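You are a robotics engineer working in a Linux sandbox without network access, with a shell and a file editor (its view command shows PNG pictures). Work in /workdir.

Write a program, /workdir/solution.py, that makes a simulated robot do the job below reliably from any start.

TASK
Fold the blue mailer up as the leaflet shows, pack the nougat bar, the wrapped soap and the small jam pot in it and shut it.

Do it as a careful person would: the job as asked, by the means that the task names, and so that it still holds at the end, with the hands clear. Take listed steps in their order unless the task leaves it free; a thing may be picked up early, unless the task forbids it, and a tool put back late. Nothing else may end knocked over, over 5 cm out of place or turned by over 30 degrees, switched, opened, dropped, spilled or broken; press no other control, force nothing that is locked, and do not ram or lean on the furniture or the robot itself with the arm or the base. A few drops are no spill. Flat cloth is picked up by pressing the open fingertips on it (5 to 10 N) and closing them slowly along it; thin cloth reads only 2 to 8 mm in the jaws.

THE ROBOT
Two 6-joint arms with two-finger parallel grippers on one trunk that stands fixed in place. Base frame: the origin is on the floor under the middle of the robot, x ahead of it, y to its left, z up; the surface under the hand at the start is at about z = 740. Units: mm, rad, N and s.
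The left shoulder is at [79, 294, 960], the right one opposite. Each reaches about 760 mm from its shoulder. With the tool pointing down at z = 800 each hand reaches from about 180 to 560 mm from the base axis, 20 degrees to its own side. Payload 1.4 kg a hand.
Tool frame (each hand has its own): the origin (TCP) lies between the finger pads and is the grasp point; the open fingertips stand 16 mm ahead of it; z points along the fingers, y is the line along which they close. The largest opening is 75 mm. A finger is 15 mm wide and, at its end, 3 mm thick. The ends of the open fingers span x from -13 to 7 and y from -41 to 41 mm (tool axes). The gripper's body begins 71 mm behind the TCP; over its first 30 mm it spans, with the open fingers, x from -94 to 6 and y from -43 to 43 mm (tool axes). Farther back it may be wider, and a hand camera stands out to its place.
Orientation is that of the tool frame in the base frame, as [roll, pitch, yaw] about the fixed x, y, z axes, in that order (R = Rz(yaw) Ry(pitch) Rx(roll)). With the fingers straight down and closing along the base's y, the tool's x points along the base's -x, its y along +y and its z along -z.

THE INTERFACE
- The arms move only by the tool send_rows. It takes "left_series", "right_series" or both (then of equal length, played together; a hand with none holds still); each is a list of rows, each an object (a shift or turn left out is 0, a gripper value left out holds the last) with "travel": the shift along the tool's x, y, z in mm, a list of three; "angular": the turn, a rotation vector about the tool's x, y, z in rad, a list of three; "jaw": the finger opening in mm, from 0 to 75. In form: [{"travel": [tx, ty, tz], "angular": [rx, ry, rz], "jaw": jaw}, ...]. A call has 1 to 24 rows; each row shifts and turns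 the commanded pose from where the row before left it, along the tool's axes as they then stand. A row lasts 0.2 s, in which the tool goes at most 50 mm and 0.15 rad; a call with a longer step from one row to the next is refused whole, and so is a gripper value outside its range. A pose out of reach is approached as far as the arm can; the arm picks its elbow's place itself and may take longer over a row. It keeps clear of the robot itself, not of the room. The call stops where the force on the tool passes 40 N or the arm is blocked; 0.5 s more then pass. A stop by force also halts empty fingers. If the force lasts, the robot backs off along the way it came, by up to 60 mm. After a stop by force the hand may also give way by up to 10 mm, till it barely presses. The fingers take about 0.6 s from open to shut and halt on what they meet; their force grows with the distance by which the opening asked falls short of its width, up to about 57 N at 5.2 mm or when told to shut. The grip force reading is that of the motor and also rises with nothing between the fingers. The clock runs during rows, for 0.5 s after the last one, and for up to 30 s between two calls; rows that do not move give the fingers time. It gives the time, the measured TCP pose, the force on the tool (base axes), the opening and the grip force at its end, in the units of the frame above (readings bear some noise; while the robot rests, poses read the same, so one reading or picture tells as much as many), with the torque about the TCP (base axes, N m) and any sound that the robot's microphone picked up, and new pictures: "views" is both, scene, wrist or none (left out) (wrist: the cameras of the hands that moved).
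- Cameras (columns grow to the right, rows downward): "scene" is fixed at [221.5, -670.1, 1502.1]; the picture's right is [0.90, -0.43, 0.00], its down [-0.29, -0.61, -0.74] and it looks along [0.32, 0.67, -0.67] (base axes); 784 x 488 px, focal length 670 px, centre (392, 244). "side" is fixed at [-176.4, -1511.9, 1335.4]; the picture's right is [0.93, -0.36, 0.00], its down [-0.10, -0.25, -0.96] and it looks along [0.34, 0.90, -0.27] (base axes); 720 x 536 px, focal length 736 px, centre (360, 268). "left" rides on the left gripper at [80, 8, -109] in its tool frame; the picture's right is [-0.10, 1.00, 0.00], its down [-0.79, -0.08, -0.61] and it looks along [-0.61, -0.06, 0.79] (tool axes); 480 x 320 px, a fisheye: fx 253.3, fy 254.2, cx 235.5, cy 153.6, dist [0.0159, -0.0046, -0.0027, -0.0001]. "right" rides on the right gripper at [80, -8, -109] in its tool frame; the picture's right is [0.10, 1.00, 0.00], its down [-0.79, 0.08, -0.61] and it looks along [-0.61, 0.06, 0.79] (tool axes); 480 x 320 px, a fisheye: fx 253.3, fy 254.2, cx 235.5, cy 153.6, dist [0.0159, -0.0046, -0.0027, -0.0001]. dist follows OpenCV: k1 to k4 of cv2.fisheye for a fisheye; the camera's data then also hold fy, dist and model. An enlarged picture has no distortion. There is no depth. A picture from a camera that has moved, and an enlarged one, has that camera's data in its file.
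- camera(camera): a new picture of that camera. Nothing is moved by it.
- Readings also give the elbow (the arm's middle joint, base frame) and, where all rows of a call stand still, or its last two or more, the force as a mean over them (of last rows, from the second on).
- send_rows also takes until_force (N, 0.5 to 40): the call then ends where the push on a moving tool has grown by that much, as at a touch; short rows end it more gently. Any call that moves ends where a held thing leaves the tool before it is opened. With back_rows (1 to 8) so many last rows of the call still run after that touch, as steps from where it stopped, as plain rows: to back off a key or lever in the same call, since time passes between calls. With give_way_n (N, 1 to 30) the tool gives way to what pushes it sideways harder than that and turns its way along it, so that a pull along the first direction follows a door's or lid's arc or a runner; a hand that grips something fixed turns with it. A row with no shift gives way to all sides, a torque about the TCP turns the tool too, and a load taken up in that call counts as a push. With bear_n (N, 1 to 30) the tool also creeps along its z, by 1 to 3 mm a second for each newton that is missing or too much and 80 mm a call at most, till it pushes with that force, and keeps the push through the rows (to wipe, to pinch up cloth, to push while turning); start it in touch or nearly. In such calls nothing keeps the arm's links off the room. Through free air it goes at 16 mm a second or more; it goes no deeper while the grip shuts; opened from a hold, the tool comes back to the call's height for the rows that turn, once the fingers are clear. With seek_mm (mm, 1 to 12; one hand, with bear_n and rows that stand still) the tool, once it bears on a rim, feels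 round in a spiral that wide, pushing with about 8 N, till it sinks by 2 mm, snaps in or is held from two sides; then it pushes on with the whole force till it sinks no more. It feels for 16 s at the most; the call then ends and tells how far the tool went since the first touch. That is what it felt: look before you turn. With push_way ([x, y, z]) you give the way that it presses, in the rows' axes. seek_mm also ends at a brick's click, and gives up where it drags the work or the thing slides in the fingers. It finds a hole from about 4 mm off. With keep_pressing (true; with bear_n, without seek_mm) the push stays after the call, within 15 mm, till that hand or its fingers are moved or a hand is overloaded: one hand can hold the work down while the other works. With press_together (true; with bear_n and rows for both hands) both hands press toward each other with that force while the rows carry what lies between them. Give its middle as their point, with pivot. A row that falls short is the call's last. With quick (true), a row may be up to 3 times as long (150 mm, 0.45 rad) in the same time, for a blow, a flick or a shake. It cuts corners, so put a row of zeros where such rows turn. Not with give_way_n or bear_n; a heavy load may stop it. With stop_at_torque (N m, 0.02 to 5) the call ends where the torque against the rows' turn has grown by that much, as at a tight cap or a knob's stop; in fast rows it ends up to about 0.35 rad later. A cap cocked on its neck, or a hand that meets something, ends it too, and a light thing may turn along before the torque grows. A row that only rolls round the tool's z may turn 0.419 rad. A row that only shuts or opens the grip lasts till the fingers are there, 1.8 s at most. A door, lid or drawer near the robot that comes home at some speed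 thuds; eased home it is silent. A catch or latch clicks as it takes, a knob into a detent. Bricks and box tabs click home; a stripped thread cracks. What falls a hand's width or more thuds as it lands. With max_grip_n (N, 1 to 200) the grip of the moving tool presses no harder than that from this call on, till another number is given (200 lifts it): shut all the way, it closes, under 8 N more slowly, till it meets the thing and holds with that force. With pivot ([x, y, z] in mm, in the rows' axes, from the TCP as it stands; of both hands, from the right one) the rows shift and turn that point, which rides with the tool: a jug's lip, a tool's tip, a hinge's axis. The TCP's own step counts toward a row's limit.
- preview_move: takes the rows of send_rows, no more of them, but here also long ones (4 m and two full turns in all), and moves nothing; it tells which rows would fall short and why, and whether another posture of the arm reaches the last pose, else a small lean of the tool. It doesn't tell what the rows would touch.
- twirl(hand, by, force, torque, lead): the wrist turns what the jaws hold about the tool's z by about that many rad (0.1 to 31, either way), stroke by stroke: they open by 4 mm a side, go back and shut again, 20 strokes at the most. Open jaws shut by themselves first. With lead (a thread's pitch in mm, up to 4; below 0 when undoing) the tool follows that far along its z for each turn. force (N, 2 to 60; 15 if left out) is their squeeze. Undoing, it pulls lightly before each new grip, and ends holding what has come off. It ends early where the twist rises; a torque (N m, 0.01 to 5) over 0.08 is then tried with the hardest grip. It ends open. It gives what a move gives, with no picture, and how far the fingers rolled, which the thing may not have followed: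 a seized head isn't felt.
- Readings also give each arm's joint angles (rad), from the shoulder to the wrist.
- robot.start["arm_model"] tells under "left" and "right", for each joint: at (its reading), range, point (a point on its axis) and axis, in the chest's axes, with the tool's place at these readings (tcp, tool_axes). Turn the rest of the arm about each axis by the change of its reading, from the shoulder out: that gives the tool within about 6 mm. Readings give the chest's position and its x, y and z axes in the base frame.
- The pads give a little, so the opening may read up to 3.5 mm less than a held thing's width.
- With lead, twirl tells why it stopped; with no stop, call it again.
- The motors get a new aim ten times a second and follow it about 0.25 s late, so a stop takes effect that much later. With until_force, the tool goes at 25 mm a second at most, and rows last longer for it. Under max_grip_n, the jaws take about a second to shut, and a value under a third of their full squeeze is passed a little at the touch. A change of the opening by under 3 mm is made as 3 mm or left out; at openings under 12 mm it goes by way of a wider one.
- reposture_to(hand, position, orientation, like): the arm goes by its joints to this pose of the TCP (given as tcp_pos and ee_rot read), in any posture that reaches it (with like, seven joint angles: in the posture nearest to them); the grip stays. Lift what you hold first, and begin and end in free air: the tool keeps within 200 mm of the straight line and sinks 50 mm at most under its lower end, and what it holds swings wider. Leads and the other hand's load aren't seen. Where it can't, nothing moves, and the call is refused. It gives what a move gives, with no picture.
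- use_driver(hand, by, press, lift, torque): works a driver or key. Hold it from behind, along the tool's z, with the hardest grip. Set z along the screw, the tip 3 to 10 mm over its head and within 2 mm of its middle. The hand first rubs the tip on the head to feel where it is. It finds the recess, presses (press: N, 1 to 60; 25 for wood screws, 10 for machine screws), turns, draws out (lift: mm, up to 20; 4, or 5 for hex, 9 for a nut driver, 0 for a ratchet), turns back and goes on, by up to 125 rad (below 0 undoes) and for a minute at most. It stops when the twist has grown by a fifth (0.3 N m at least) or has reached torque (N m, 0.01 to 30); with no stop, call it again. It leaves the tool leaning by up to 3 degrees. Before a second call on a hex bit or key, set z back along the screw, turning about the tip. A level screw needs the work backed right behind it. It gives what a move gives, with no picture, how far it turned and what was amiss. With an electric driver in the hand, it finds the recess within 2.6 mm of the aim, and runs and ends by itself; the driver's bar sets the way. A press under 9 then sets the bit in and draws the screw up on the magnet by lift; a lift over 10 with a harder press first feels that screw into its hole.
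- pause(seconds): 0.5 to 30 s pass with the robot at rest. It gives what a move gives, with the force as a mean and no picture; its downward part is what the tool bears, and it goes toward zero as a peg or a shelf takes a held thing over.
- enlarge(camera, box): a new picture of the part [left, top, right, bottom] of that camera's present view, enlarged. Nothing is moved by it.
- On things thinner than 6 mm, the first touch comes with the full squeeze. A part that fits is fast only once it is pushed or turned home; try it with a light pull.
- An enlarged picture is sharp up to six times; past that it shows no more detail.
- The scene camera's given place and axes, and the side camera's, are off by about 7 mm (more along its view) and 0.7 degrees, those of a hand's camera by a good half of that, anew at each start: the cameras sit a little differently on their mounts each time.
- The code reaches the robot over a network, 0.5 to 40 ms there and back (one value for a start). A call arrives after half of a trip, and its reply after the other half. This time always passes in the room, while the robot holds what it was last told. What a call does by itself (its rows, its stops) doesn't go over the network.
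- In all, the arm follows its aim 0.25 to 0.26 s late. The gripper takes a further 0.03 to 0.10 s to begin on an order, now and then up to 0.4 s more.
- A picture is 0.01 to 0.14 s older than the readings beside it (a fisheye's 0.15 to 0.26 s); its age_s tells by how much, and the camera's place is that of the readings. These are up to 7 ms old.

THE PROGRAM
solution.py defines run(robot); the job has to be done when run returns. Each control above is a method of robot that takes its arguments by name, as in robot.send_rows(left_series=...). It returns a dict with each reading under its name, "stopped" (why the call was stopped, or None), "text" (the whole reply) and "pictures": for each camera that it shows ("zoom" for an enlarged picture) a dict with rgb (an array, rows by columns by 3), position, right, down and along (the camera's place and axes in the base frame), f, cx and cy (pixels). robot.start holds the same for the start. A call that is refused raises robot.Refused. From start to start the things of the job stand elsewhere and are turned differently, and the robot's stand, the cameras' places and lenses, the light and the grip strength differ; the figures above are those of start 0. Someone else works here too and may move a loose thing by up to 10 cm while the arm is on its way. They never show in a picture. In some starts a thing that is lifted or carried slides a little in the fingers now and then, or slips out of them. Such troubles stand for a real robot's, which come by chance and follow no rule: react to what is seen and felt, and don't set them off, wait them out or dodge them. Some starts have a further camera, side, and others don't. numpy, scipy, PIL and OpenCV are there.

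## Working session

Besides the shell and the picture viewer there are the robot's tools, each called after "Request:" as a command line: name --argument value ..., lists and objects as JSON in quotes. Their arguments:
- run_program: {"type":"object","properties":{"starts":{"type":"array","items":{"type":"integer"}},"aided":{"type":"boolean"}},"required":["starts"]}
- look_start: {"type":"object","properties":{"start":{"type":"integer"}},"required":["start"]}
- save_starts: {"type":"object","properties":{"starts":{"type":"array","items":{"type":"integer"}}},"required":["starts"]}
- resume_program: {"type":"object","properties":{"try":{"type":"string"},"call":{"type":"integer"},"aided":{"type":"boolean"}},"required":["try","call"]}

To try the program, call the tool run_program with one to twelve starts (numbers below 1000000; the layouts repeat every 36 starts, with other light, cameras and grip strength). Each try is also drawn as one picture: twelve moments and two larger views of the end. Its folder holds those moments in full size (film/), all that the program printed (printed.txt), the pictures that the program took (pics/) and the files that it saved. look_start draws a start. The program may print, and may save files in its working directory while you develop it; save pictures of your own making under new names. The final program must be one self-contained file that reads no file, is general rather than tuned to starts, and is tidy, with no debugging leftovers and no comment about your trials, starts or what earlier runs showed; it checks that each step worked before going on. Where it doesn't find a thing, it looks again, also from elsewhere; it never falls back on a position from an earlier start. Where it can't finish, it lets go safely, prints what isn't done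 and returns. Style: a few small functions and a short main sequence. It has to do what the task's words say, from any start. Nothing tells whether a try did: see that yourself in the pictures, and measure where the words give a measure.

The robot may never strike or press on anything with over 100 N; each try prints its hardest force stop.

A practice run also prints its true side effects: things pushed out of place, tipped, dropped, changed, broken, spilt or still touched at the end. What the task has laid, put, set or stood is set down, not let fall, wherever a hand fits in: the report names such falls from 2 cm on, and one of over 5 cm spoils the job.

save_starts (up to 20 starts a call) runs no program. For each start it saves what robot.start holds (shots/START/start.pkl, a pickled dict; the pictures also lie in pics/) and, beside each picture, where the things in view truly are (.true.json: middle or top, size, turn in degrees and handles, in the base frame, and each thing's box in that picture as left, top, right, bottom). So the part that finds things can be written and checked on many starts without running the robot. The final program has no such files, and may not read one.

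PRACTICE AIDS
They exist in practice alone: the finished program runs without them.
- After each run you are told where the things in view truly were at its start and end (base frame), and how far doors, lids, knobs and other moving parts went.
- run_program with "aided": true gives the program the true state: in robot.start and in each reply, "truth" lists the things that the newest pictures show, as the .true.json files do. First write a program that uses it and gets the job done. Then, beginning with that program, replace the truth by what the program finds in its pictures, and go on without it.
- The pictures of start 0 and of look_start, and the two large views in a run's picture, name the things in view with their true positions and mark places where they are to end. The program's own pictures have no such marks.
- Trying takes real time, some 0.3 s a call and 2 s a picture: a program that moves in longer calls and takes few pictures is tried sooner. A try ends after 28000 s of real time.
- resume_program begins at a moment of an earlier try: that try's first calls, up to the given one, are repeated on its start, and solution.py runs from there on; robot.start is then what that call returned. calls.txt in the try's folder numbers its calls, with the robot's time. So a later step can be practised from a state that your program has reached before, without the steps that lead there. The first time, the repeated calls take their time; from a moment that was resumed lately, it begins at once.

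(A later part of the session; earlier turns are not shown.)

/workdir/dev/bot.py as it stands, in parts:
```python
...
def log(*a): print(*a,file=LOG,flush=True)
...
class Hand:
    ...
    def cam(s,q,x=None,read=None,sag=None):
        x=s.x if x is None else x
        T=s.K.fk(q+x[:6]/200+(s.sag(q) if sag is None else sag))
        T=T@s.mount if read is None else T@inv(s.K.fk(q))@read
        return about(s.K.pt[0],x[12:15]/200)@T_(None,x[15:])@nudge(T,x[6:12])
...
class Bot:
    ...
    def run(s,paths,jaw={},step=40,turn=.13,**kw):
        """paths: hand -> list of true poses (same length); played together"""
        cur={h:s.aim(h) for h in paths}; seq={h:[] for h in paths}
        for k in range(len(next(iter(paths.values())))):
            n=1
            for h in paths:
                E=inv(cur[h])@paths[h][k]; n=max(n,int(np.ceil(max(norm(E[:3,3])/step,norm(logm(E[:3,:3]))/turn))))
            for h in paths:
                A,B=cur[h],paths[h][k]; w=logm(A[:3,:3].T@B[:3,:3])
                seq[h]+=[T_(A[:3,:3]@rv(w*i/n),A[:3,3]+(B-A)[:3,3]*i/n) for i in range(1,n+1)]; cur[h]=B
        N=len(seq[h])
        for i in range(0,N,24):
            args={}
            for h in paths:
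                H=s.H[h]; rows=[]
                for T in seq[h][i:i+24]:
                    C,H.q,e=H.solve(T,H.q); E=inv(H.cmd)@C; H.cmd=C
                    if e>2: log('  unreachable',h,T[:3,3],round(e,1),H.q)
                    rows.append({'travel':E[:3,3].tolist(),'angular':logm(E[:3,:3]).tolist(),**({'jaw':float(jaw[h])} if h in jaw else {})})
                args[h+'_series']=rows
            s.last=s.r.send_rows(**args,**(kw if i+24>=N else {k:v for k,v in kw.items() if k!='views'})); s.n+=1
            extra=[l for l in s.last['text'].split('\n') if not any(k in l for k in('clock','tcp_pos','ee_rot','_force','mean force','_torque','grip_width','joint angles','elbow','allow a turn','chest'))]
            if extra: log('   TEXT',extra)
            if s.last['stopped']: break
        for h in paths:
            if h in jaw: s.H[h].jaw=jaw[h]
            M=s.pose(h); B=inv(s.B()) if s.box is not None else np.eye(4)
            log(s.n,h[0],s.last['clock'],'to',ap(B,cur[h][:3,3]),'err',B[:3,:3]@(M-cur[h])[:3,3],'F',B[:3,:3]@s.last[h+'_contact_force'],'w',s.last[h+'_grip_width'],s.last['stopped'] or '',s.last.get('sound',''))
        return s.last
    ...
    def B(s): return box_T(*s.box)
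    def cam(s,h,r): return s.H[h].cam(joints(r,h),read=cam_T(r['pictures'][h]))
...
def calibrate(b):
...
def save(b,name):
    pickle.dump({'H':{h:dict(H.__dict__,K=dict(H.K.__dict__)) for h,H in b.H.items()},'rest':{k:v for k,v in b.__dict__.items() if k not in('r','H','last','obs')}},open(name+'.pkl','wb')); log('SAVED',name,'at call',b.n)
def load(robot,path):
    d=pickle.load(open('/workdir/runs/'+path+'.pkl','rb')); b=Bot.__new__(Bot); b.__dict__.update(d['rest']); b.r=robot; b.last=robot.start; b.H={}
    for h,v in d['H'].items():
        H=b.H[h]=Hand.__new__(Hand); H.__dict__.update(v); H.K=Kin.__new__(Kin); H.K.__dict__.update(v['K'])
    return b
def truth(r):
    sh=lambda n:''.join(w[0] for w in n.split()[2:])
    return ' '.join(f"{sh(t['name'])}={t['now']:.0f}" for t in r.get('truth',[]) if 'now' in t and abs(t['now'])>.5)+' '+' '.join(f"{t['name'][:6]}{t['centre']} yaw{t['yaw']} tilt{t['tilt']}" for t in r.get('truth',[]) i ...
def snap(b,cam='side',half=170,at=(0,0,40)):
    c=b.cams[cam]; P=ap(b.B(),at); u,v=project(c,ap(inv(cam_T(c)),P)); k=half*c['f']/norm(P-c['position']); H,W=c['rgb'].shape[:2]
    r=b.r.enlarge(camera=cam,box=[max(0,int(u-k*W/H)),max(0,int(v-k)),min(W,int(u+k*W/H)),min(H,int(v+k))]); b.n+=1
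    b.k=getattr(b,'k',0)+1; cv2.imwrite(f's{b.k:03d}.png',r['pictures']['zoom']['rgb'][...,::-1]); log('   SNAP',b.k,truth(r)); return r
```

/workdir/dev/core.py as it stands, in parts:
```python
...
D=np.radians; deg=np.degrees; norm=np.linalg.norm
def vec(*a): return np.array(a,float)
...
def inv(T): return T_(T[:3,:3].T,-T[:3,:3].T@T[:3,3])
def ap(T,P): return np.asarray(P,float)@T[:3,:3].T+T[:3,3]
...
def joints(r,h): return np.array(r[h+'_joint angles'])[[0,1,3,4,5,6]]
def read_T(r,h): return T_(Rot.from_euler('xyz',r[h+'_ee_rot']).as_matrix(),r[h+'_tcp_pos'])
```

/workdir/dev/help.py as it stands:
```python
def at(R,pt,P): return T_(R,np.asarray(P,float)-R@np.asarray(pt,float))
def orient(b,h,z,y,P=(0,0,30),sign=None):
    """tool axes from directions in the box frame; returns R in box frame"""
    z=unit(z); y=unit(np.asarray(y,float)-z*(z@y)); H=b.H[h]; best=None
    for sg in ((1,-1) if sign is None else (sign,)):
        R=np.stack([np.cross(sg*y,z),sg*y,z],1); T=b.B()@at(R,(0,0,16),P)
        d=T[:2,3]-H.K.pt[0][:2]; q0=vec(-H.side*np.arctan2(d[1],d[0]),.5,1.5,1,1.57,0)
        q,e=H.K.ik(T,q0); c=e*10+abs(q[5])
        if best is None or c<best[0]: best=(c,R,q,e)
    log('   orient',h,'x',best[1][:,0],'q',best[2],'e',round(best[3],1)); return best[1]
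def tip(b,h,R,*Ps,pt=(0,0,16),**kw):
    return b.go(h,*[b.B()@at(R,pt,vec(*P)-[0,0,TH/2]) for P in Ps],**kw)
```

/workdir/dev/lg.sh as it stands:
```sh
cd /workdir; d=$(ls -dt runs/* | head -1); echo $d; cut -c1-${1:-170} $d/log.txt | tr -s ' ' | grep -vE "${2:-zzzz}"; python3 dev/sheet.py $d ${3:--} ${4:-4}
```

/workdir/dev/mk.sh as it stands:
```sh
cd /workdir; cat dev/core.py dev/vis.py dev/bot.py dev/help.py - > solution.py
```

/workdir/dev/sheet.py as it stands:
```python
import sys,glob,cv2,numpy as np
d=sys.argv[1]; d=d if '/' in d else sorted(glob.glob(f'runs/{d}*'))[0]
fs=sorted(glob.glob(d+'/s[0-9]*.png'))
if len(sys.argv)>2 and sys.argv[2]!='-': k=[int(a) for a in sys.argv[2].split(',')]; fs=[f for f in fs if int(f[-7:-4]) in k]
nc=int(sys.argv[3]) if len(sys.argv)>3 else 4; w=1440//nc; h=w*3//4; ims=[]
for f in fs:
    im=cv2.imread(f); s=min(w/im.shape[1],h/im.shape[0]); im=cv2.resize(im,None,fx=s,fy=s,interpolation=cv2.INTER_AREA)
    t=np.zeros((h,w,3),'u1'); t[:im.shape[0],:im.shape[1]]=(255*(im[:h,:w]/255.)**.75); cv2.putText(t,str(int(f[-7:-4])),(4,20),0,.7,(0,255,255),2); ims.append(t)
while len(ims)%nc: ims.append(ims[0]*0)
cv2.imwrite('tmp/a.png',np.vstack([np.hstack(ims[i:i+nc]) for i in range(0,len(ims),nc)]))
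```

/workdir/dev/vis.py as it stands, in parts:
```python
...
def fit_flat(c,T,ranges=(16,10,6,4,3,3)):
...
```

Request:
resume_program --try "008_start1" --call 34

```text
start 1: the program ran to its end; ended at 60 s after 3 calls; force stops 0; side effects: gift mailer is still touched; picture: runs/010_start1/film.png
truly, at the start (base frame, mm): blue mailer middle [357.0, -116.0, 741.0], turned -90.0 degrees; nougat bar middle [606.0, 113.0, 748.0], turned 103.0 degrees; blue mailer inside top [361.0, -116.0, 743.0], turned -90.0 degrees; wrapped soap middle [484.0, 109.0, 750.0], turned -23.0 degrees; small jam pot middle [332.0, 160.0, 755.0], turned -97.0 degrees; blue mailer front wall middle [270.0, -116.0, 741.0], turned to 0.0 degrees (shut 90.0, open 0.0); blue mailer right front ear middle [271.0, -231.0, 741.0], turned to -0.0 degrees (shut 90.0, open 0.0); blue mailer right outer wall middle [356.0, -240.0, 741.0], turned to -0.0 degrees (shut 90.0, open 0.0); blue mailer left front ear middle [272.0, -1.0, 741.0], turned to -0.0 degrees (shut 90.0, open 0.0); blue mailer back wall middle [444.0, -117.0, 741.0], turned to -0.0 degrees (shut 90.0, open 0.0); blue mailer left outer wall middle [358.0, 8.0, 741.0], turned to -0.0 degrees (shut 90.0, open 0.0); blue mailer right wall top middle [356.0, -274.0, 741.0], turned to 0.0 degrees (shut 90.0, open 0.0); blue mailer right back ear middle [442.0, -232.0, 741.0], turned to 0.0 degrees (shut 90.0, open 0.0); blue mailer left wall top middle [358.0, 42.0, 741.0], turned to 0.0 degrees (shut 90.0, open 0.0); blue mailer right inner wall middle [356.0, -307.0, 741.0], turned to 0.0 degrees (shut 90.0, open 0.0); blue mailer left back ear middle [443.0, -2.0, 741.0], turned to 0.0 degrees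 (shut 90.0, open 0.0)
truly, at the end (base frame, mm): blue mailer middle [357.0, -117.0, 741.0], turned -90.0 degrees; nougat bar middle [606.0, 113.0, 748.0], turned 103.0 degrees; blue mailer inside top [361.0, -117.0, 743.0], turned -90.0 degrees; wrapped soap middle [484.0, 109.0, 750.0], turned -23.0 degrees; small jam pot middle [332.0, 160.0, 755.0], turned -97.0 degrees; blue mailer left outer wall middle [358.0, 7.0, 742.0], turned to 0.0 degrees (shut 90.0, open 0.0); blue mailer left back ear middle [444.0, -2.0, 742.0], turned to 0.0 degrees (shut 90.0, open 0.0); blue mailer back wall middle [444.0, -117.0, 742.0], turned to 0.0 degrees (shut 90.0, open 0.0); blue mailer left wall top middle [358.0, 41.0, 742.0], turned to -0.0 degrees (shut 90.0, open 0.0); blue mailer right front ear middle [271.0, -231.0, 742.0], turned to 0.0 degrees (shut 90.0, open 0.0); blue mailer front wall middle [271.0, -116.0, 742.0], turned to 0.0 degrees (shut 90.0, open 0.0); blue mailer left front ear middle [272.0, -1.0, 742.0], turned to 0.0 degrees (shut 90.0, open 0.0); blue mailer left inner wall middle [358.0, 74.0, 742.0], turned to -0.0 degrees (shut 90.0, open 0.0); blue mailer left lid wing middle [531.0, -13.0, 742.0], turned to 0.0 degrees (shut 90.0, open 0.0); blue mailer lid middle [530.0, -118.0, 742.0], turned to -0.0 degrees (shut 90.0, open 0.0); blue mailer right outer wall middle [357.0, -241.0, 742.0], turned to 0.0 degrees (shut 90.0, open 0.0)
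truly, parts that move: blue mailer front wall turns from 90 (shut) to 0 (open) degrees: 0 at the start, 0 to 0 on the way, 0 at the end; blue mailer right front ear turns from 90 (shut) to 0 (open) degrees: -0 at the start, -0 to -0 on the way, 0 at the end; blue mailer right outer wall turns from 90 (shut) to 0 (open) degrees: -0 at the start, -0 to -0 on the way, 0 at the end; blue mailer left front ear turns from 90 (shut) to 0 (open) degrees: -0 at the start, -0 to -0 on the way, 0 at the end; blue mailer back wall turns from 90 (shut) to 0 (open) degrees: -0 at the start, -0 to -0 on the way, 0 at the end; blue mailer left outer wall turns from 90 (shut) to 0 (open) degrees: -0 at the start, -0 to -0 on the way, 0 at the end; blue mailer right wall top turns from 90 (shut) to 0 (open) degrees: 0 at the start, 0 to 0 on the way, 0 at the end; blue mailer right back ear turns from 90 (shut) to 0 (open) degrees: 0 at the start, 0 to 0 on the way, 0 at the end
```

```bash
sh /workdir/dev/lg.sh 300 'left_|chest' 2>/dev/null
```

```text
runs/010_start1
left [-1.4 0.2 0.7] [0.2 0. 1.9 1.2 1.6 0.2] [0.2 0. 1.9 1.2 1.6 0.2]
right [-1. -0.1 0.3] [-0.1 -0. 2. 1.3 1.6 -0.1] [-0.1 -0. 2. 1.3 1.6 -0.1]
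 orient left x [-0. 0.9 -0.5] q [ 0.9 0.8 1.6 0.3 1.3 -0.6] e 0.0
35 l 55.7 to [23.6 68.2 72.4] err [ 1.1 0.2 -0.2] F [-4. 5.2 0.5] w 0.0 
36 l 57.3 to [23.6 68.2 9.4] err [0.6 0.3 5.5] F [-3.7 4.9 15.1] w 0.0 
 orient right x [ 0. -1. 0.] q [ 0.7 0.5 2.1 0.4 1.7 -0.8] e 0.0
 TEXT ["right hand out of reach, approached as far as the arm can: row 13 (row 13: the arm would meet the robot's body; short by 17.0 mm and 0.122 rad)"]
37 r 60.4 to [-133.9 -50. 74.3] err [ 2.6 -14.7 11.5] F [-0.3 0.1 1.3] w 0.0 
clock: 60.4
right_tcp_pos: [229.3, -183.2, 827.2]
right_ee_rot: [-2.934, -0.009, -1.721]
right_contact_force: [-0.3, 0.1, 1.3]
right_wrist_torque: [0.03, 0.03, -0.01]
right_grip_width: 0.0
right_gripper_force: 42.5
right_joint angles: [0.864, -0.01, 0.0, 2.513, 0.536, 1.751, -0.567]
right_elbow: [70.8, -286.9, 1224.1]
right hand out of reach, approached as far as the arm can: row 13 (row 13: the arm would meet the robot's body; short by 17.0 mm and 0.122 rad)
right joints allow a turn about the tool's z of: [2.967, -0.698]
```

```bash
cd /workdir
python3 - <<'E'
s=open('dev/bot.py').read()
s=s.replace("            if s.last['stopped']: break\n","""            if s.last['stopped'] or 'out of reach' in s.last['text']:
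                for h in paths: s.H[h].cmd=read_T(s.last,h); s.H[h].q=joints(s.last,h)
                break
""")
s=s.replace("'to',ap(B,cur[h][:3,3])","'to',ap(B@cur[h],[0,0,16])+[0,0,TH/2]")
open('dev/bot.py','w').write(s)
E
sh dev/mk.sh <<'E'
def run(robot):
    b=Bot(robot); calibrate(b); save(b,'cal')
    RL=orient(b,'left',(.1,-.7,-1),(1,0,0)); tip(b,'left',RL,(25,70,60),jaw=0); tip(b,'left',RL,(25,70,8),(25,70,-2),step=15)
    R=orient(b,'right',(.25,0,-1),(1,0,0)); tip(b,'right',R,(-130,-50,60),jaw=0); tip(b,'right',R,(-126,-50,8),(-126,-50,-1),step=15)
    S=lambda:snap(b,half=110,at=(-70,-40,30))
    tip(b,'right',R,(-118,-50,-.5),step=3); S()
    tip(b,'right',R,(-117,-50,6),(-115,-50,14),step=3); S()
    tip(b,'right',R,(-100,-50,22),step=4); S()
    for a in (45,60,90,105,120):
        P=vec(-56.5-42*np.cos(D(a))-4*np.sin(D(a)),-50,1+42*np.sin(D(a))-4*np.cos(D(a)))
        R=orient(b,'right',(.25+max(0,a-90)/40,0,-1),(1,0,0))
        tip(b,'right',R,P,step=6); S()
        tip(b,'right',R,(-105,-50,14 if a<70 else 30),step=10); S()
    b.r.pause(seconds=20); S()
E
```

```text
(no output)
```

Request:
run_program --starts '[6]' --aided true

```text
start 6: the program ran to its end; ended at 106 s after 66 calls; force stops 0; side effects: gift mailer is still touched; picture: runs/011_start6/film.png
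truly, at the start (base frame, mm): blue mailer middle [442.0, -148.0, 741.0], turned -97.0 degrees; nougat bar middle [647.0, 109.0, 748.0], turned 25.0 degrees; blue mailer inside top [446.0, -148.0, 743.0], turned -97.0 degrees; wrapped soap middle [545.0, 145.0, 750.0], turned 156.0 degrees; small jam pot middle [462.0, 127.0, 755.0], turned -52.0 degrees; blue mailer front wall middle [356.0, -137.0, 741.0], turned to -0.0 degrees (shut 90.0, open 0.0); blue mailer right front ear middle [343.0, -251.0, 741.0], turned to -0.0 degrees (shut 90.0, open 0.0); blue mailer left front ear middle [372.0, -23.0, 741.0], turned to -0.0 degrees (shut 90.0, open 0.0); blue mailer right outer wall middle [426.0, -271.0, 741.0], turned to -0.0 degrees (shut 90.0, open 0.0); blue mailer left outer wall middle [458.0, -25.0, 741.0], turned to -0.0 degrees (shut 90.0, open 0.0); blue mailer right wall top middle [422.0, -304.0, 741.0], turned to 0.0 degrees (shut 90.0, open 0.0); blue mailer left wall top middle [462.0, 9.0, 741.0], turned to -0.0 degrees (shut 90.0, open 0.0); blue mailer right inner wall middle [418.0, -337.0, 741.0], turned to 0.0 degrees (shut 90.0, open 0.0); blue mailer back wall middle [529.0, -159.0, 741.0], turned to -0.0 degrees (shut 90.0, open 0.0); blue mailer left inner wall middle [466.0, 42.0, 741.0], turned to 0.0 degrees (shut 90.0, open 0.0); blue mailer right back ear middle [513.0, -272.0, 741.0], turned to 0.0 degrees (shut 90.0, open 0.0)
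truly, at the end (base frame, mm): blue mailer middle [443.0, -149.0, 741.0], turned -97.0 degrees; nougat bar middle [647.0, 109.0, 748.0], turned 25.0 degrees; blue mailer inside top [447.0, -150.0, 743.0], turned -97.0 degrees; wrapped soap middle [545.0, 145.0, 750.0], turned 156.0 degrees; small jam pot middle [462.0, 127.0, 755.0], turned -52.0 degrees; blue mailer left outer wall middle [459.0, -26.0, 741.0], turned to 0.0 degrees (shut 90.0, open 0.0); blue mailer front wall middle [357.0, -138.0, 742.0], turned to 0.0 degrees (shut 90.0, open 0.0); blue mailer left back ear middle [543.0, -46.0, 742.0], turned to 0.0 degrees (shut 90.0, open 0.0); blue mailer right front ear middle [344.0, -252.0, 742.0], turned to 0.0 degrees (shut 90.0, open 0.0); blue mailer left wall top middle [463.0, 8.0, 742.0], turned to -0.0 degrees (shut 90.0, open 0.0); blue mailer back wall middle [530.0, -160.0, 741.0], turned to 0.0 degrees (shut 90.0, open 0.0); blue mailer left inner wall middle [467.0, 41.0, 742.0], turned to -0.0 degrees (shut 90.0, open 0.0); blue mailer left front ear middle [373.0, -24.0, 742.0], turned to -0.0 degrees (shut 90.0, open 0.0); blue mailer right outer wall middle [427.0, -272.0, 742.0], turned to -0.0 degrees (shut 90.0, open 0.0); blue mailer left lid wing middle [628.0, -67.0, 742.0], turned to 0.0 degrees (shut 90.0, open 0.0); blue mailer right wall top middle [423.0, -306.0, 742.0], turned to -0.0 degrees (shut 90.0, open 0.0)
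truly, parts that move: blue mailer front wall turns from 90 (shut) to 0 (open) degrees: -0 at the start, -0 to -0 on the way, 0 at the end; blue mailer right front ear turns from 90 (shut) to 0 (open) degrees: -0 at the start, -0 to -0 on the way, 0 at the end; blue mailer left front ear turns from 90 (shut) to 0 (open) degrees: -0 at the start, -0 to -0 on the way, -0 at the end; blue mailer right outer wall turns from 90 (shut) to 0 (open) degrees: -0 at the start, -0 to -0 on the way, -0 at the end; blue mailer left outer wall turns from 90 (shut) to 0 (open) degrees: -0 at the start, -0 to -0 on the way, 0 at the end; blue mailer right wall top turns from 90 (shut) to 0 (open) degrees: 0 at the start, 0 to 0 on the way, -0 at the end; blue mailer left wall top turns from 90 (shut) to 0 (open) degrees: -0 at the start, -0 to -0 on the way, -0 at the end; blue mailer right inner wall turns from 90 (shut) to 0 (open) degrees: 0 at the start, 0 to 0 on the way, 0 at the end
```

```bash
sh /workdir/dev/lg.sh 150 'orient|cal ' | sed -n '/SAVED/,$p'
```

```text
(no output)
```

View /workdir/tmp/a.png

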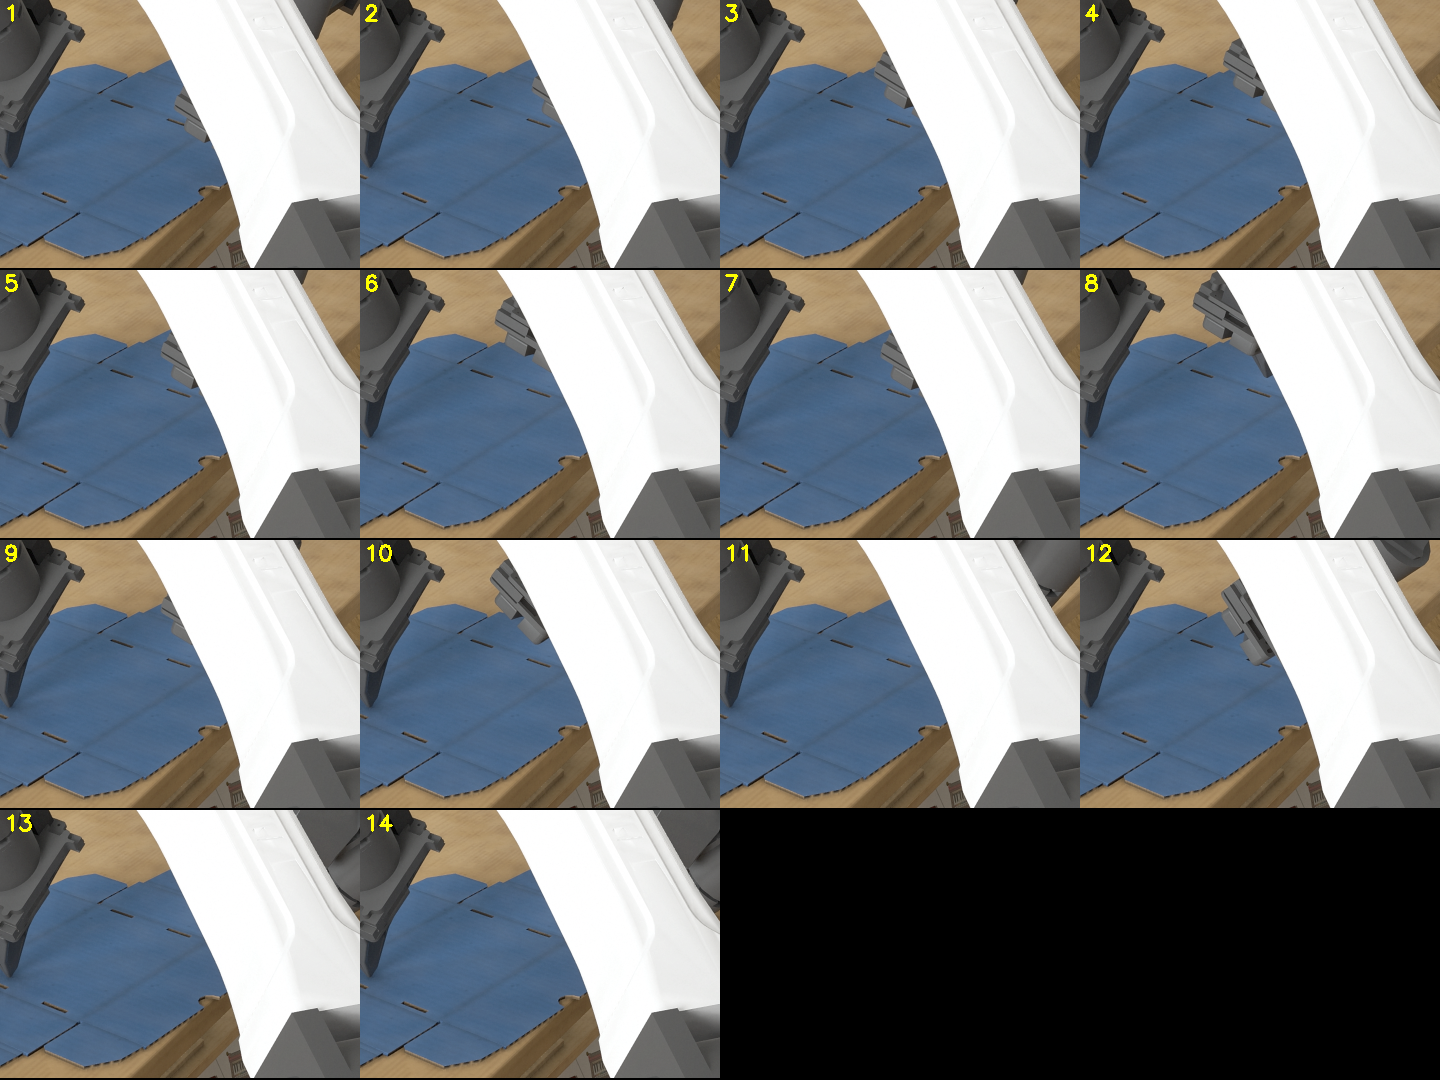

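```bash
cd /workdir; grep -E "tips|TEXT|unreach" runs/011_start6/log.txt | cut -c1-200; sed -n '/SAVED/,$p' runs/011_start6/log.txt | tr -s ' ' | head -13 | cut -c1-140
```

```text
  tips [-4.3 -1.5  2. ] [-0.   0.3  0.  -0.3]
  tips [ 3.4  1.6 -0.3] [ 0.1  1.2 -0.1 -1.2]
SAVED cal at call 34
 orient left x [ 0. 0.8 -0.6] q [ 0.8 1.1 0.9 0.6 1.2 -0.8] e 0.0
35 l 56.2 to [25. 70. 60.] err [ 0.8 -0.1 -0.1] F [-9.4 5.7 0.4] w 0.0 
36 l 57.7 to [25. 70. -2.] err [ 0.7 -0.8 6.6] F [-5.4 5.6 9.1] w 0.0 
 orient right x [ 0. -1. 0.] q [ 0.5 0.7 1.7 0.5 1.7 -0.9] e 0.0
37 r 60.7 to [-130. -50. 60.] err [-1.2 0. 0.6] F [ 0.5 -0. 1.5] w 0.0 
38 r 62.2 to [-126. -50. -1.] err [-0.8 1.1 0.5] F [0.1 0.5 3. ] w 0.0 
39 r 63.4 to [-118. -50. -0.5] err [-0.5 -0.1 -0.2] F [-3.4 -1.5 1.6] w 0.0 
 SNAP 1 blue m[443.0, -148.0, 742.0] yaw-97.0 tilt0
41 r 65.2 to [-115. -50. 14.] err [-0.4 -0.3 -0.5] F [-0.6 -0.1 -1.3] w 0.0 
 SNAP 2 blue m[443.0, -149.0, 741.0] yaw-97.0 tilt0
43 r 66.8 to [-100. -50. 22.] err [ 0.6 -0.3 -0.8] F [-2.2 -1.1 -0.6] w 0.0 
 SNAP 3 blue m[443.0, -149.0, 741.0] yaw-97.0 tilt0
```

```bash
cd /workdir; cat >> dev/help.py <<'E'
def wsnap(b,h,box=None):
    r=b.r.enlarge(camera=h,box=box) if box else b.r.camera(camera=h); b.n+=1
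    b.k=getattr(b,'k',0)+1; cv2.imwrite(f's{b.k:03d}.png',r['pictures']['zoom' if box else h]['rgb'][...,::-1]); log('   SNAP',b.k,truth(r)); return r
def ang(r,name):
    for t in r.get('truth',[]):
        if t['name']=='blue mailer '+name: return t['now']
E
sh dev/mk.sh <<'E'
def run(robot):
    b=load(robot,'011_start6/cal'); b.n=36
    H=b.H['left']; H.cmd=read_T(b.last,'left')
    for tilt,pre in ((.25,4),(.25,8),(0,4),(.6,4),(.6,8)):
        log('TRY',tilt,pre)
        R=orient(b,'right',(tilt,0,-1),(1,0,0)); tip(b,'right',R,(-130,-50,40),jaw=0); tip(b,'right',R,(-126,-50,8),(-126,-50,-1),step=15)
        tip(b,'right',R,(-120+pre,-50,-.5),step=3); wsnap(b,'right',[190,90,290,170])
        tip(b,'right',R,(-120+pre,-50,6),(-118+pre,-50,14),step=3); r=wsnap(b,'right',[190,90,290,170])
        if (ang(r,'front wall') or 0)>3: break
E
```

```text
(no output)
```

Request:
resume_program --try "011_start6" --call 36 --aided true

```text
start 6: the program ran to its end; ended at 88 s after 30 calls; force stops 0; side effects: gift mailer is still touched; picture: runs/012_start6/film.png
truly, at the start (base frame, mm): blue mailer middle [442.0, -148.0, 741.0], turned -97.0 degrees; nougat bar middle [647.0, 109.0, 748.0], turned 25.0 degrees; blue mailer inside top [446.0, -148.0, 743.0], turned -97.0 degrees; wrapped soap middle [545.0, 145.0, 750.0], turned 156.0 degrees; small jam pot middle [462.0, 127.0, 755.0], turned -52.0 degrees; blue mailer front wall middle [356.0, -137.0, 741.0], turned to -0.0 degrees (shut 90.0, open 0.0); blue mailer right front ear middle [343.0, -251.0, 741.0], turned to -0.0 degrees (shut 90.0, open 0.0); blue mailer left front ear middle [372.0, -23.0, 741.0], turned to -0.0 degrees (shut 90.0, open 0.0); blue mailer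 right outer wall middle [426.0, -271.0, 741.0], turned to -0.0 degrees (shut 90.0, open 0.0); blue mailer left outer wall middle [458.0, -25.0, 741.0], turned to -0.0 degrees (shut 90.0, open 0.0); blue mailer right wall top middle [422.0, -304.0, 741.0], turned to 0.0 degrees (shut 90.0, open 0.0); blue mailer left wall top middle [462.0, 9.0, 741.0], turned to -0.0 degrees (shut 90.0, open 0.0); blue mailer right inner wall middle [418.0, -337.0, 741.0], turned to 0.0 degrees (shut 90.0, open 0.0); blue mailer back wall middle [529.0, -159.0, 741.0], turned to -0.0 degrees (shut 90.0, open 0.0); blue mailer left inner wall middle [466.0, 42.0, 741.0], turned to 0.0 degrees (shut 90.0, open 0.0); blue mailer right back ear middle [513.0, -272.0, 741.0], turned to 0.0 degrees (shut 90.0, open 0.0)
truly, at the end (base frame, mm): blue mailer middle [446.0, -151.0, 741.0], turned -96.0 degrees; nougat bar middle [647.0, 109.0, 748.0], turned 25.0 degrees; blue mailer inside top [450.0, -151.0, 743.0], turned -96.0 degrees; wrapped soap middle [545.0, 145.0, 750.0], turned 156.0 degrees; small jam pot middle [462.0, 127.0, 755.0], turned -52.0 degrees; blue mailer left outer wall middle [458.0, -28.0, 742.0], turned to 0.0 degrees (shut 90.0, open 0.0); blue mailer front wall middle [360.0, -142.0, 742.0], turned to 0.2 degrees (shut 90.0, open 0.0); blue mailer left back ear middle [543.0, -45.0, 742.0], turned to 0.0 degrees (shut 90.0, open 0.0); blue mailer right front ear middle [350.0, -257.0, 742.0], turned to 0.0 degrees (shut 90.0, open 0.0); blue mailer left wall top middle [462.0, 6.0, 742.0], turned to -0.0 degrees (shut 90.0, open 0.0); blue mailer back wall middle [533.0, -160.0, 742.0], turned to 0.0 degrees (shut 90.0, open 0.0); blue mailer left inner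 wall middle [465.0, 39.0, 742.0], turned to -0.0 degrees (shut 90.0, open 0.0); blue mailer left front ear middle [372.0, -28.0, 742.0], turned to 0.0 degrees (shut 90.0, open 0.0); blue mailer left lid wing middle [629.0, -64.0, 742.0], turned to 0.0 degrees (shut 90.0, open 0.0); blue mailer right outer wall middle [434.0, -274.0, 742.0], turned to 0.0 degrees (shut 90.0, open 0.0); blue mailer lid middle [618.0, -168.0, 742.0], turned to -0.0 degrees (shut 90.0, open 0.0)
truly, parts that move: blue mailer front wall turns from 90 (shut) to 0 (open) degrees: -0 at the start, -0 to 0.2 on the way, 0.2 at the end; blue mailer right front ear turns from 90 (shut) to 0 (open) degrees: -0 at the start, -0 to -0 on the way, 0 at the end; blue mailer left front ear turns from 90 (shut) to 0 (open) degrees: -0 at the start, -0 to -0 on the way, 0 at the end; blue mailer right outer wall turns from 90 (shut) to 0 (open) degrees: -0 at the start, -0 to -0 on the way, 0 at the end; blue mailer left outer wall turns from 90 (shut) to 0 (open) degrees: -0 at the start, -0 to -0 on the way, 0 at the end; blue mailer right wall top turns from 90 (shut) to 0 (open) degrees: 0 at the start, 0 to 0 on the way, 0 at the end; blue mailer left wall top turns from 90 (shut) to 0 (open) degrees: -0 at the start, -0 to -0 on the way, -0 at the end; blue mailer right inner wall turns from 90 (shut) to 0 (open) degrees: 0 at the start, 0 to 0 on the way, 0 at the end
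```

```bash
sh /workdir/dev/lg.sh 150 'orient|40.\]' - 5
```

```text
runs/012_start6
TRY 0.25 4
38 r 62.0 to [-126. -50. -1.] err [-0.6 0.5 -0.4] F [-0.3 -0.1 2.8] w 0.0 
39 r 63.4 to [-116. -50. -0.5] err [-1.4 -0.1 0.1] F [-2.3 -0.6 2.9] w 0.0 
 SNAP 1 blue m[443.0, -149.0, 741.0] yaw-97.0 tilt0
41 r 65.2 to [-114. -50. 14.] err [-1.1 -0.3 0.2] F [-1.5 0. -1.2] w 0.0 
 SNAP 2 blue m[443.0, -149.0, 741.0] yaw-97.0 tilt0
TRY 0.25 8
44 r 67.3 to [-126. -50. -1.] err [-0.1 0.9 1.3] F [-0.6 -0.2 2.3] w 0.0 
45 r 68.9 to [-112. -50. -0.5] err [-2.6 -1.7 -0.4] F [-1.3 1.5 -0.2] w 0.0 
 SNAP 3 blue m[445.0, -150.0, 741.0] yaw-96.0 tilt0
47 r 70.6 to [-110. -50. 14.] err [ 0.1 0.4 -0.3] F [-2.4 -1.7 0.9] w 0.0 
 SNAP 4 blue m[445.0, -150.0, 741.0] yaw-96.0 tilt0
TRY 0 4
50 r 73.2 to [-126. -50. -1.] err [-0.6 0.4 1.6] F [-0.3 0.5 1.8] w 0.0 
51 r 74.5 to [-116. -50. -0.5] err [-0.4 0.8 0.3] F [-1.6 -0.3 0.4] w 0.0 
 SNAP 5 blue m[445.0, -150.0, 741.0] yaw-96.0 tilt0
53 r 76.3 to [-114. -50. 14.] err [-0.3 0.1 -0.6] F [-0.6 0.3 -1.2] w 0.0 
 SNAP 6 blue m[445.0, -150.0, 741.0] yaw-96.0 tilt0
TRY 0.6 4
56 r 79.2 to [-126. -50. -1.] err [-0.6 0. 0.4] F [-0.5 0.2 2. ] w 0.0 
57 r 80.7 to [-116. -50. -0.5] err [-1.4 -0.3 0.9] F [-1.9 -0.9 2. ] w 0.0 
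 SNAP 7 blue m[445.0, -150.0, 741.0] yaw-96.0 tilt0
59 r 82.4 to [-114. -50. 14.] err [ 0.1 -0.2 -0.8] F [ 0.4 2.2 -3. ] w 0.0 
 SNAP 8 blue m[445.0, -150.0, 741.0] yaw-96.0 tilt0
TRY 0.6 8
62 r 84.5 to [-126. -50. -1.] err [ 0.2 -0.1 -0.4] F [0. 0.8 3.7] w 0.0 
63 r 86.1 to [-112. -50. -0.5] err [-2.1 -0.3 -0.7] F [-1. 0.4 2.9] w 0.0 
 SNAP 9 blue m[446.0, -151.0, 741.0] yaw-96.0 tilt0
65 r 87.9 to [-110. -50. 14.] err [-0.5 0.3 -0.4] F [ 0.3 0.5 -2.8] w 0.0 
 SNAP 10 blue m[446.0, -151.0, 741.0] yaw-96.0 tilt0
```

View /workdir/tmp/a.png

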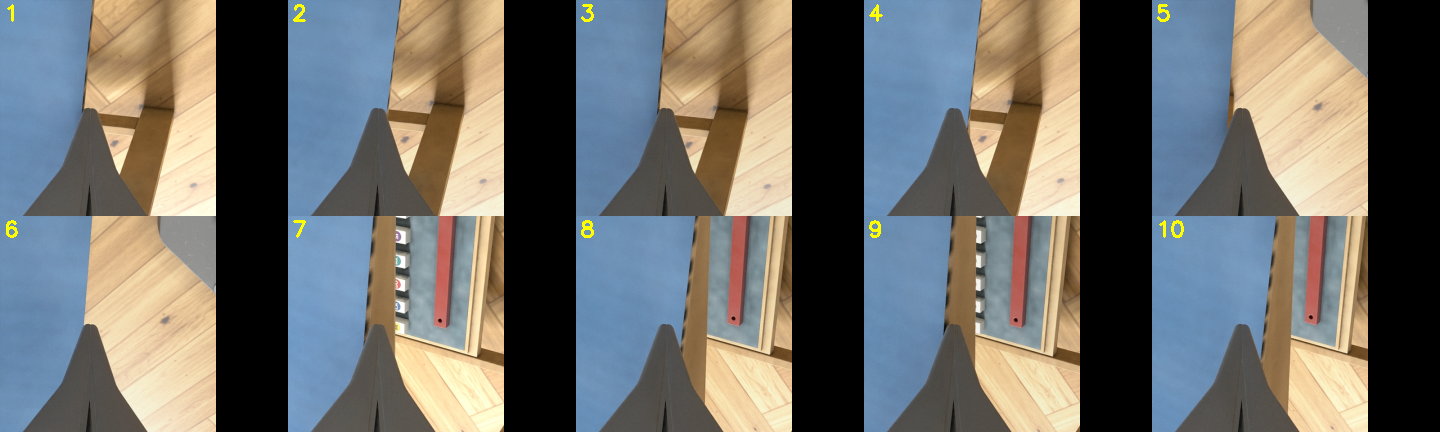

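```bash
cd /workdir; cat >> dev/help.py <<'E'
def refit(b,h,r=None,ranges=(16,10,6,4,3,3)):
    if r is None: r=b.r.camera(camera=h); b.n+=1; r={**b.last,**r}
    C=b.cam(h,r); fit=fit_flat(r['pictures'][h],inv(b.B())@C,ranges)
    if fit is None: log('refit failed'); return
    P=fit[0]; c=ap(inv(P),[0,0,0]); M=C@inv(P); b.box=vec(*M[:2,3],np.arctan2(M[1,0],M[0,0])); log('   refit',M[:3,3],round(deg(b.box[2]),1))
def arc(hinge,out,r,a,off=0):
    """point at radius r along a panel folded by a about a hinge through 'hinge', off = distance outside of it"""
    o=vec(*out,0); a=D(a); return vec(*hinge)+o*(r*np.cos(a)+off*np.sin(a))+vec(0,0,r*np.sin(a)-off*np.cos(a))
E
sh dev/mk.sh <<'E'
def run(robot):
    b=load(robot,'011_start6/cal')
    RL=orient(b,'left',(.1,-.7,-1),(1,0,0)); tip(b,'left',RL,(20,40,60),jaw=0); tip(b,'left',RL,(20,40,8),(20,40,0),step=15)
    tip(b,'left',RL,(-12,40,0),step=5); refit(b,'left')
    R=orient(b,'right',(.9,0,-1),(1,0,0)); tip(b,'right',R,(-150,-30,60),jaw=0); tip(b,'right',R,(-135,-30,5),(-110,-30,-18),step=8)
    S=lambda:wsnap(b,'right'); S()
    for z in(-5,5,15): tip(b,'right',R,(-105,-30,z),step=4); S()
    for a in (45,60,90,105,120):
        R=orient(b,'right',(.9+max(0,a-90)/40,0,-1),(1,0,0))
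        tip(b,'right',R,arc((-56.5,-30,1.2),(-1,0),45,a,4),step=6); S()
        tip(b,'right',R,arc((-56.5,-30,1.2),(-1,0),45,a-50 if a>60 else 8,4),step=10); S()
    b.r.pause(seconds=20); S()
E
```

```text
(no output)
```

Request:
resume_program --try "011_start6" --call 34 --aided true

```text
start 6: the program ran to its end; ended at 107 s after 35 calls; force stops 0; side effects: gift mailer is still touched; picture: runs/013_start6/film.png
truly, at the start (base frame, mm): blue mailer middle [442.0, -148.0, 741.0], turned -97.0 degrees; nougat bar middle [647.0, 109.0, 748.0], turned 25.0 degrees; blue mailer inside top [446.0, -148.0, 743.0], turned -97.0 degrees; wrapped soap middle [545.0, 145.0, 750.0], turned 156.0 degrees; small jam pot middle [462.0, 127.0, 755.0], turned -52.0 degrees; blue mailer front wall middle [356.0, -137.0, 741.0], turned to -0.0 degrees (shut 90.0, open 0.0); blue mailer right front ear middle [343.0, -251.0, 741.0], turned to -0.0 degrees (shut 90.0, open 0.0); blue mailer left front ear middle [372.0, -23.0, 741.0], turned to -0.0 degrees (shut 90.0, open 0.0); blue mailer right outer wall middle [426.0, -271.0, 741.0], turned to -0.0 degrees (shut 90.0, open 0.0); blue mailer left outer wall middle [458.0, -25.0, 741.0], turned to -0.0 degrees (shut 90.0, open 0.0); blue mailer right wall top middle [422.0, -304.0, 741.0], turned to 0.0 degrees (shut 90.0, open 0.0); blue mailer left wall top middle [462.0, 9.0, 741.0], turned to -0.0 degrees (shut 90.0, open 0.0); blue mailer right inner wall middle [418.0, -337.0, 741.0], turned to 0.0 degrees (shut 90.0, open 0.0); blue mailer back wall middle [529.0, -159.0, 741.0], turned to -0.0 degrees (shut 90.0, open 0.0); blue mailer left inner wall middle [466.0, 42.0,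 741.0], turned to 0.0 degrees (shut 90.0, open 0.0); blue mailer right back ear middle [513.0, -272.0, 741.0], turned to 0.0 degrees (shut 90.0, open 0.0)
truly, at the end (base frame, mm): blue mailer middle [449.0, -153.0, 741.0], turned -91.0 degrees; nougat bar middle [647.0, 109.0, 748.0], turned 25.0 degrees; blue mailer inside top [453.0, -153.0, 743.0], turned -91.0 degrees; wrapped soap middle [545.0, 145.0, 750.0], turned 156.0 degrees; small jam pot middle [462.0, 127.0, 755.0], turned -52.0 degrees; blue mailer front wall middle [362.0, -151.0, 742.0], turned to 0.6 degrees (shut 90.0, open 0.0); blue mailer left outer wall middle [452.0, -29.0, 742.0], turned to 0.3 degrees (shut 90.0, open 0.0); blue mailer back wall middle [536.0, -155.0, 741.0], turned to -0.0 degrees (shut 90.0, open 0.0); blue mailer left front ear middle [366.0, -37.0, 742.0], turned to 0.1 degrees (shut 90.0, open 0.0); blue mailer right front ear middle [361.0, -266.0, 742.0], turned to -0.0 degrees (shut 90.0, open 0.0); blue mailer left wall top middle [452.0, 5.0, 742.0], turned to -0.0 degrees (shut 90.0, open 0.0); blue mailer left back ear middle [537.0, -40.0, 742.0], turned to 0.1 degrees (shut 90.0, open 0.0); blue mailer left inner wall middle [453.0, 38.0, 742.0], turned to -0.0 degrees (shut 90.0, open 0.0); blue mailer right outer wall middle [447.0, -277.0, 742.0], turned to 0.0 degrees (shut 90.0, open 0.0); blue mailer lid middle [622.0, -157.0, 742.0], turned to 0.1 degrees (shut 90.0, open 0.0); blue mailer right wall top middle [446.0, -311.0, 742.0], turned to -0.0 degrees (shut 90.0, open 0.0)
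truly, parts that move: blue mailer front wall turns from 90 (shut) to 0 (open) degrees: -0 at the start, -0 to 15.2 on the way, 0.6 at the end; blue mailer right front ear turns from 90 (shut) to 0 (open) degrees: -0 at the start, -0 to -0 on the way, -0 at the end; blue mailer left front ear turns from 90 (shut) to 0 (open) degrees: -0 at the start, -0 to 0.1 on the way, 0.1 at the end; blue mailer right outer wall turns from 90 (shut) to 0 (open) degrees: -0 at the start, -0 to -0 on the way, 0 at the end; blue mailer left outer wall turns from 90 (shut) to 0 (open) degrees: -0 at the start, -0 to 1.2 on the way, 0.3 at the end; blue mailer right wall top turns from 90 (shut) to 0 (open) degrees: 0 at the start, 0 to 0 on the way, -0 at the end; blue mailer left wall top turns from 90 (shut) to 0 (open) degrees: -0 at the start, -0 to -0 on the way, -0 at the end; blue mailer right inner wall turns from 90 (shut) to 0 (open) degrees: 0 at the start, 0 to 0 on the way, 0 at the end
```

```bash
sh /workdir/dev/lg.sh 150 'orient' - 5
```

```text
runs/013_start6
35 l 56.2 to [20. 40. 60.] err [ 0.2 -0.3 -0.8] F [-10.3 6. -0.2] w 0.0 
36 l 57.7 to [20. 40. 0.] err [ 0.3 -0.7 5.1] F [-9.4 7.2 10.6] w 0.0 
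37 l 59.7 to [-12. 40. 0.] err [13.9 -5.5 6.2] F [ 8.1 -3.9 1.5] w 0.0 
 refit [ 437.1 -149.1 741.6] -6.2
39 r 62.9 to [-150. -30. 60.] err [0.1 0.5 1.6] F [1.3 0.4 3.6] w 0.0 
40 r 66.1 to [-110. -30. -18.] err [ 0.1 -0. -0.2] F [-0.4 -1.1 2.9] w 0.0 
 SNAP 1 blue m[430.0, -151.0, 741.0] yaw-96.0 tilt0
42 r 67.4 to [-105. -30. -5.] err [-4. -1. -2.5] F [-1.5 1. -1. ] w 0.0 
 SNAP 2 fw=6 blue m[430.0, -151.0, 742.0] yaw-96.0 tilt0
44 r 68.6 to [-105. -30. 5.] err [-4. -1.2 -3.8] F [-0.4 0.3 -4.6] w 0.0 
 SNAP 3 fw=8 bw=2 blue m[431.0, -152.0, 743.0] yaw-96.0 tilt2
46 r 69.8 to [-105. -30. 15.] err [-4.7 -1.6 -4.4] F [-0.7 -0.8 -1.4] w 0.0 
 SNAP 4 fw=10 low=1 bw=4 blue m[431.0, -152.0, 745.0] yaw-96.0 tilt4
48 r 71.2 to [-91.1 -30. 30.2] err [-11.3 -7.6 -8.7] F [-3.4 1.1 -7. ] w 0.0 
 SNAP 5 fw=11 low=1 bw=6 blue m[435.0, -155.0, 748.0] yaw-94.0 tilt6
50 r 72.3 to [-101.6 -30. 3.5] err [-4.7 -3.3 -3.4] F [-1.3 0.2 1.8] w 0.0 
 SNAP 6 fw=4 low=1 bw=2 blue m[436.0, -152.0, 743.0] yaw-94.0 tilt2
52 r 74.3 to [-82.5 -30. 38.2] err [-12. -10.4 -12.1] F [-4.1 -3. -4.9] w 0.0 
 SNAP 7 fw=14 low=1 bw=7 blue m[441.0, -155.0, 748.0] yaw-92.0 tilt7
54 r 75.7 to [-101.6 -30. 3.5] err [-3.5 -1.8 -1.9] F [-0.6 0.4 1.5] w 0.0 
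 SNAP 8 fw=4 low=1 bw=2 blue m[438.0, -151.0, 744.0] yaw-94.0 tilt2
56 r 78.3 to [-60.5 -30. 46.2] err [-17.9 -14.6 -13.9] F [-6. -2.6 -7.8] w 0.0 
 SNAP 9 fw=15 low=1 bw=8 blue m[454.0, -156.0, 750.0] yaw-89.0 tilt8
58 r 79.7 to [-93.5 -30. 27.1] err [-1.3 0. -1.3] F [-0.8 -2.7 3. ] w 0.0 
 SNAP 10 fw=1 blue m[449.0, -153.0, 741.0] yaw-91.0 tilt0
60 r 81.8 to [-48.7 -30. 45.7] err [-1.2 1.8 -0. ] F [-1. 0.5 -0.1] w 0.0 
 SNAP 11 fw=1 blue m[449.0, -153.0, 741.0] yaw-91.0 tilt0
62 r 83.3 to [-85.6 -30. 35.8] err [ 0.2 1.1 -0.5] F [ 1.7 0.4 -3. ] w 0.0 
 SNAP 12 fw=1 blue m[449.0, -153.0, 741.0] yaw-91.0 tilt0
64 r 85.5 to [-37.5 -30. 42.2] err [ 0.1 -1.1 0.1] F [-2. 0.5 2.2] w 0.0 
 SNAP 13 fw=1 blue m[449.0, -153.0, 741.0] yaw-91.0 tilt0
66 r 86.9 to [-75.6 -30. 42.1] err [ 1.2 0.5 -0. ] F [-0. 0.3 0.9] w 0.0 
 SNAP 14 fw=1 blue m[449.0, -153.0, 741.0] yaw-91.0 tilt0
 SNAP 15 fw=1 blue m[449.0, -153.0, 741.0] yaw-91.0 tilt0
```

View /workdir/tmp/a.png

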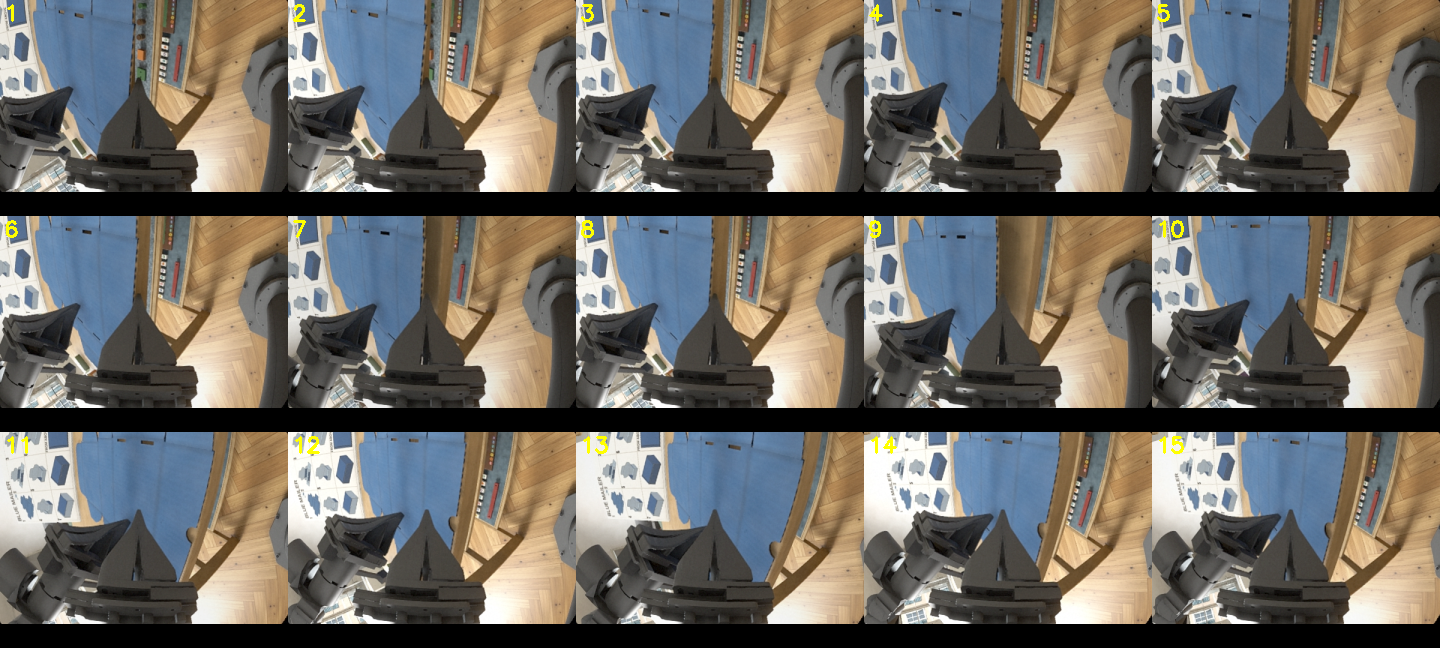

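```bash
cd /workdir
sh dev/mk.sh <<'E'
def run(robot):
    b=load(robot,'011_start6/cal')
    RL=orient(b,'left',(0,-.8,-1),(1,0,0)); tip(b,'left',RL,(-12,35,60),jaw=55); tip(b,'left',RL,(-12,35,10),(-12,35,-5),step=15); refit(b,'left')
    R=orient(b,'right',(.7,0,-1),(1,0,0)); tip(b,'right',R,(-150,-30,60),jaw=0); tip(b,'right',R,(-135,-30,5),(-122,-30,-8),(-114,-30,-6),step=8)
    S=lambda:wsnap(b,'right'); S()
    for a in(10,20,30): tip(b,'right',R,arc((-56.5,-30,1.2),(-1,0),52,a,0),step=4); S()
    for a in (45,60,75,90,105,120):
        tip(b,'right',R,arc((-56.5,-30,1.2),(-1,0),48,a,0),step=6); S()
        if a>=60: tip(b,'right',R,arc((-56.5,-30,1.2),(-1,0),48,a-45,8),step=10); S()
    b.r.pause(seconds=20); S()
E
```

```text
(no output)
```

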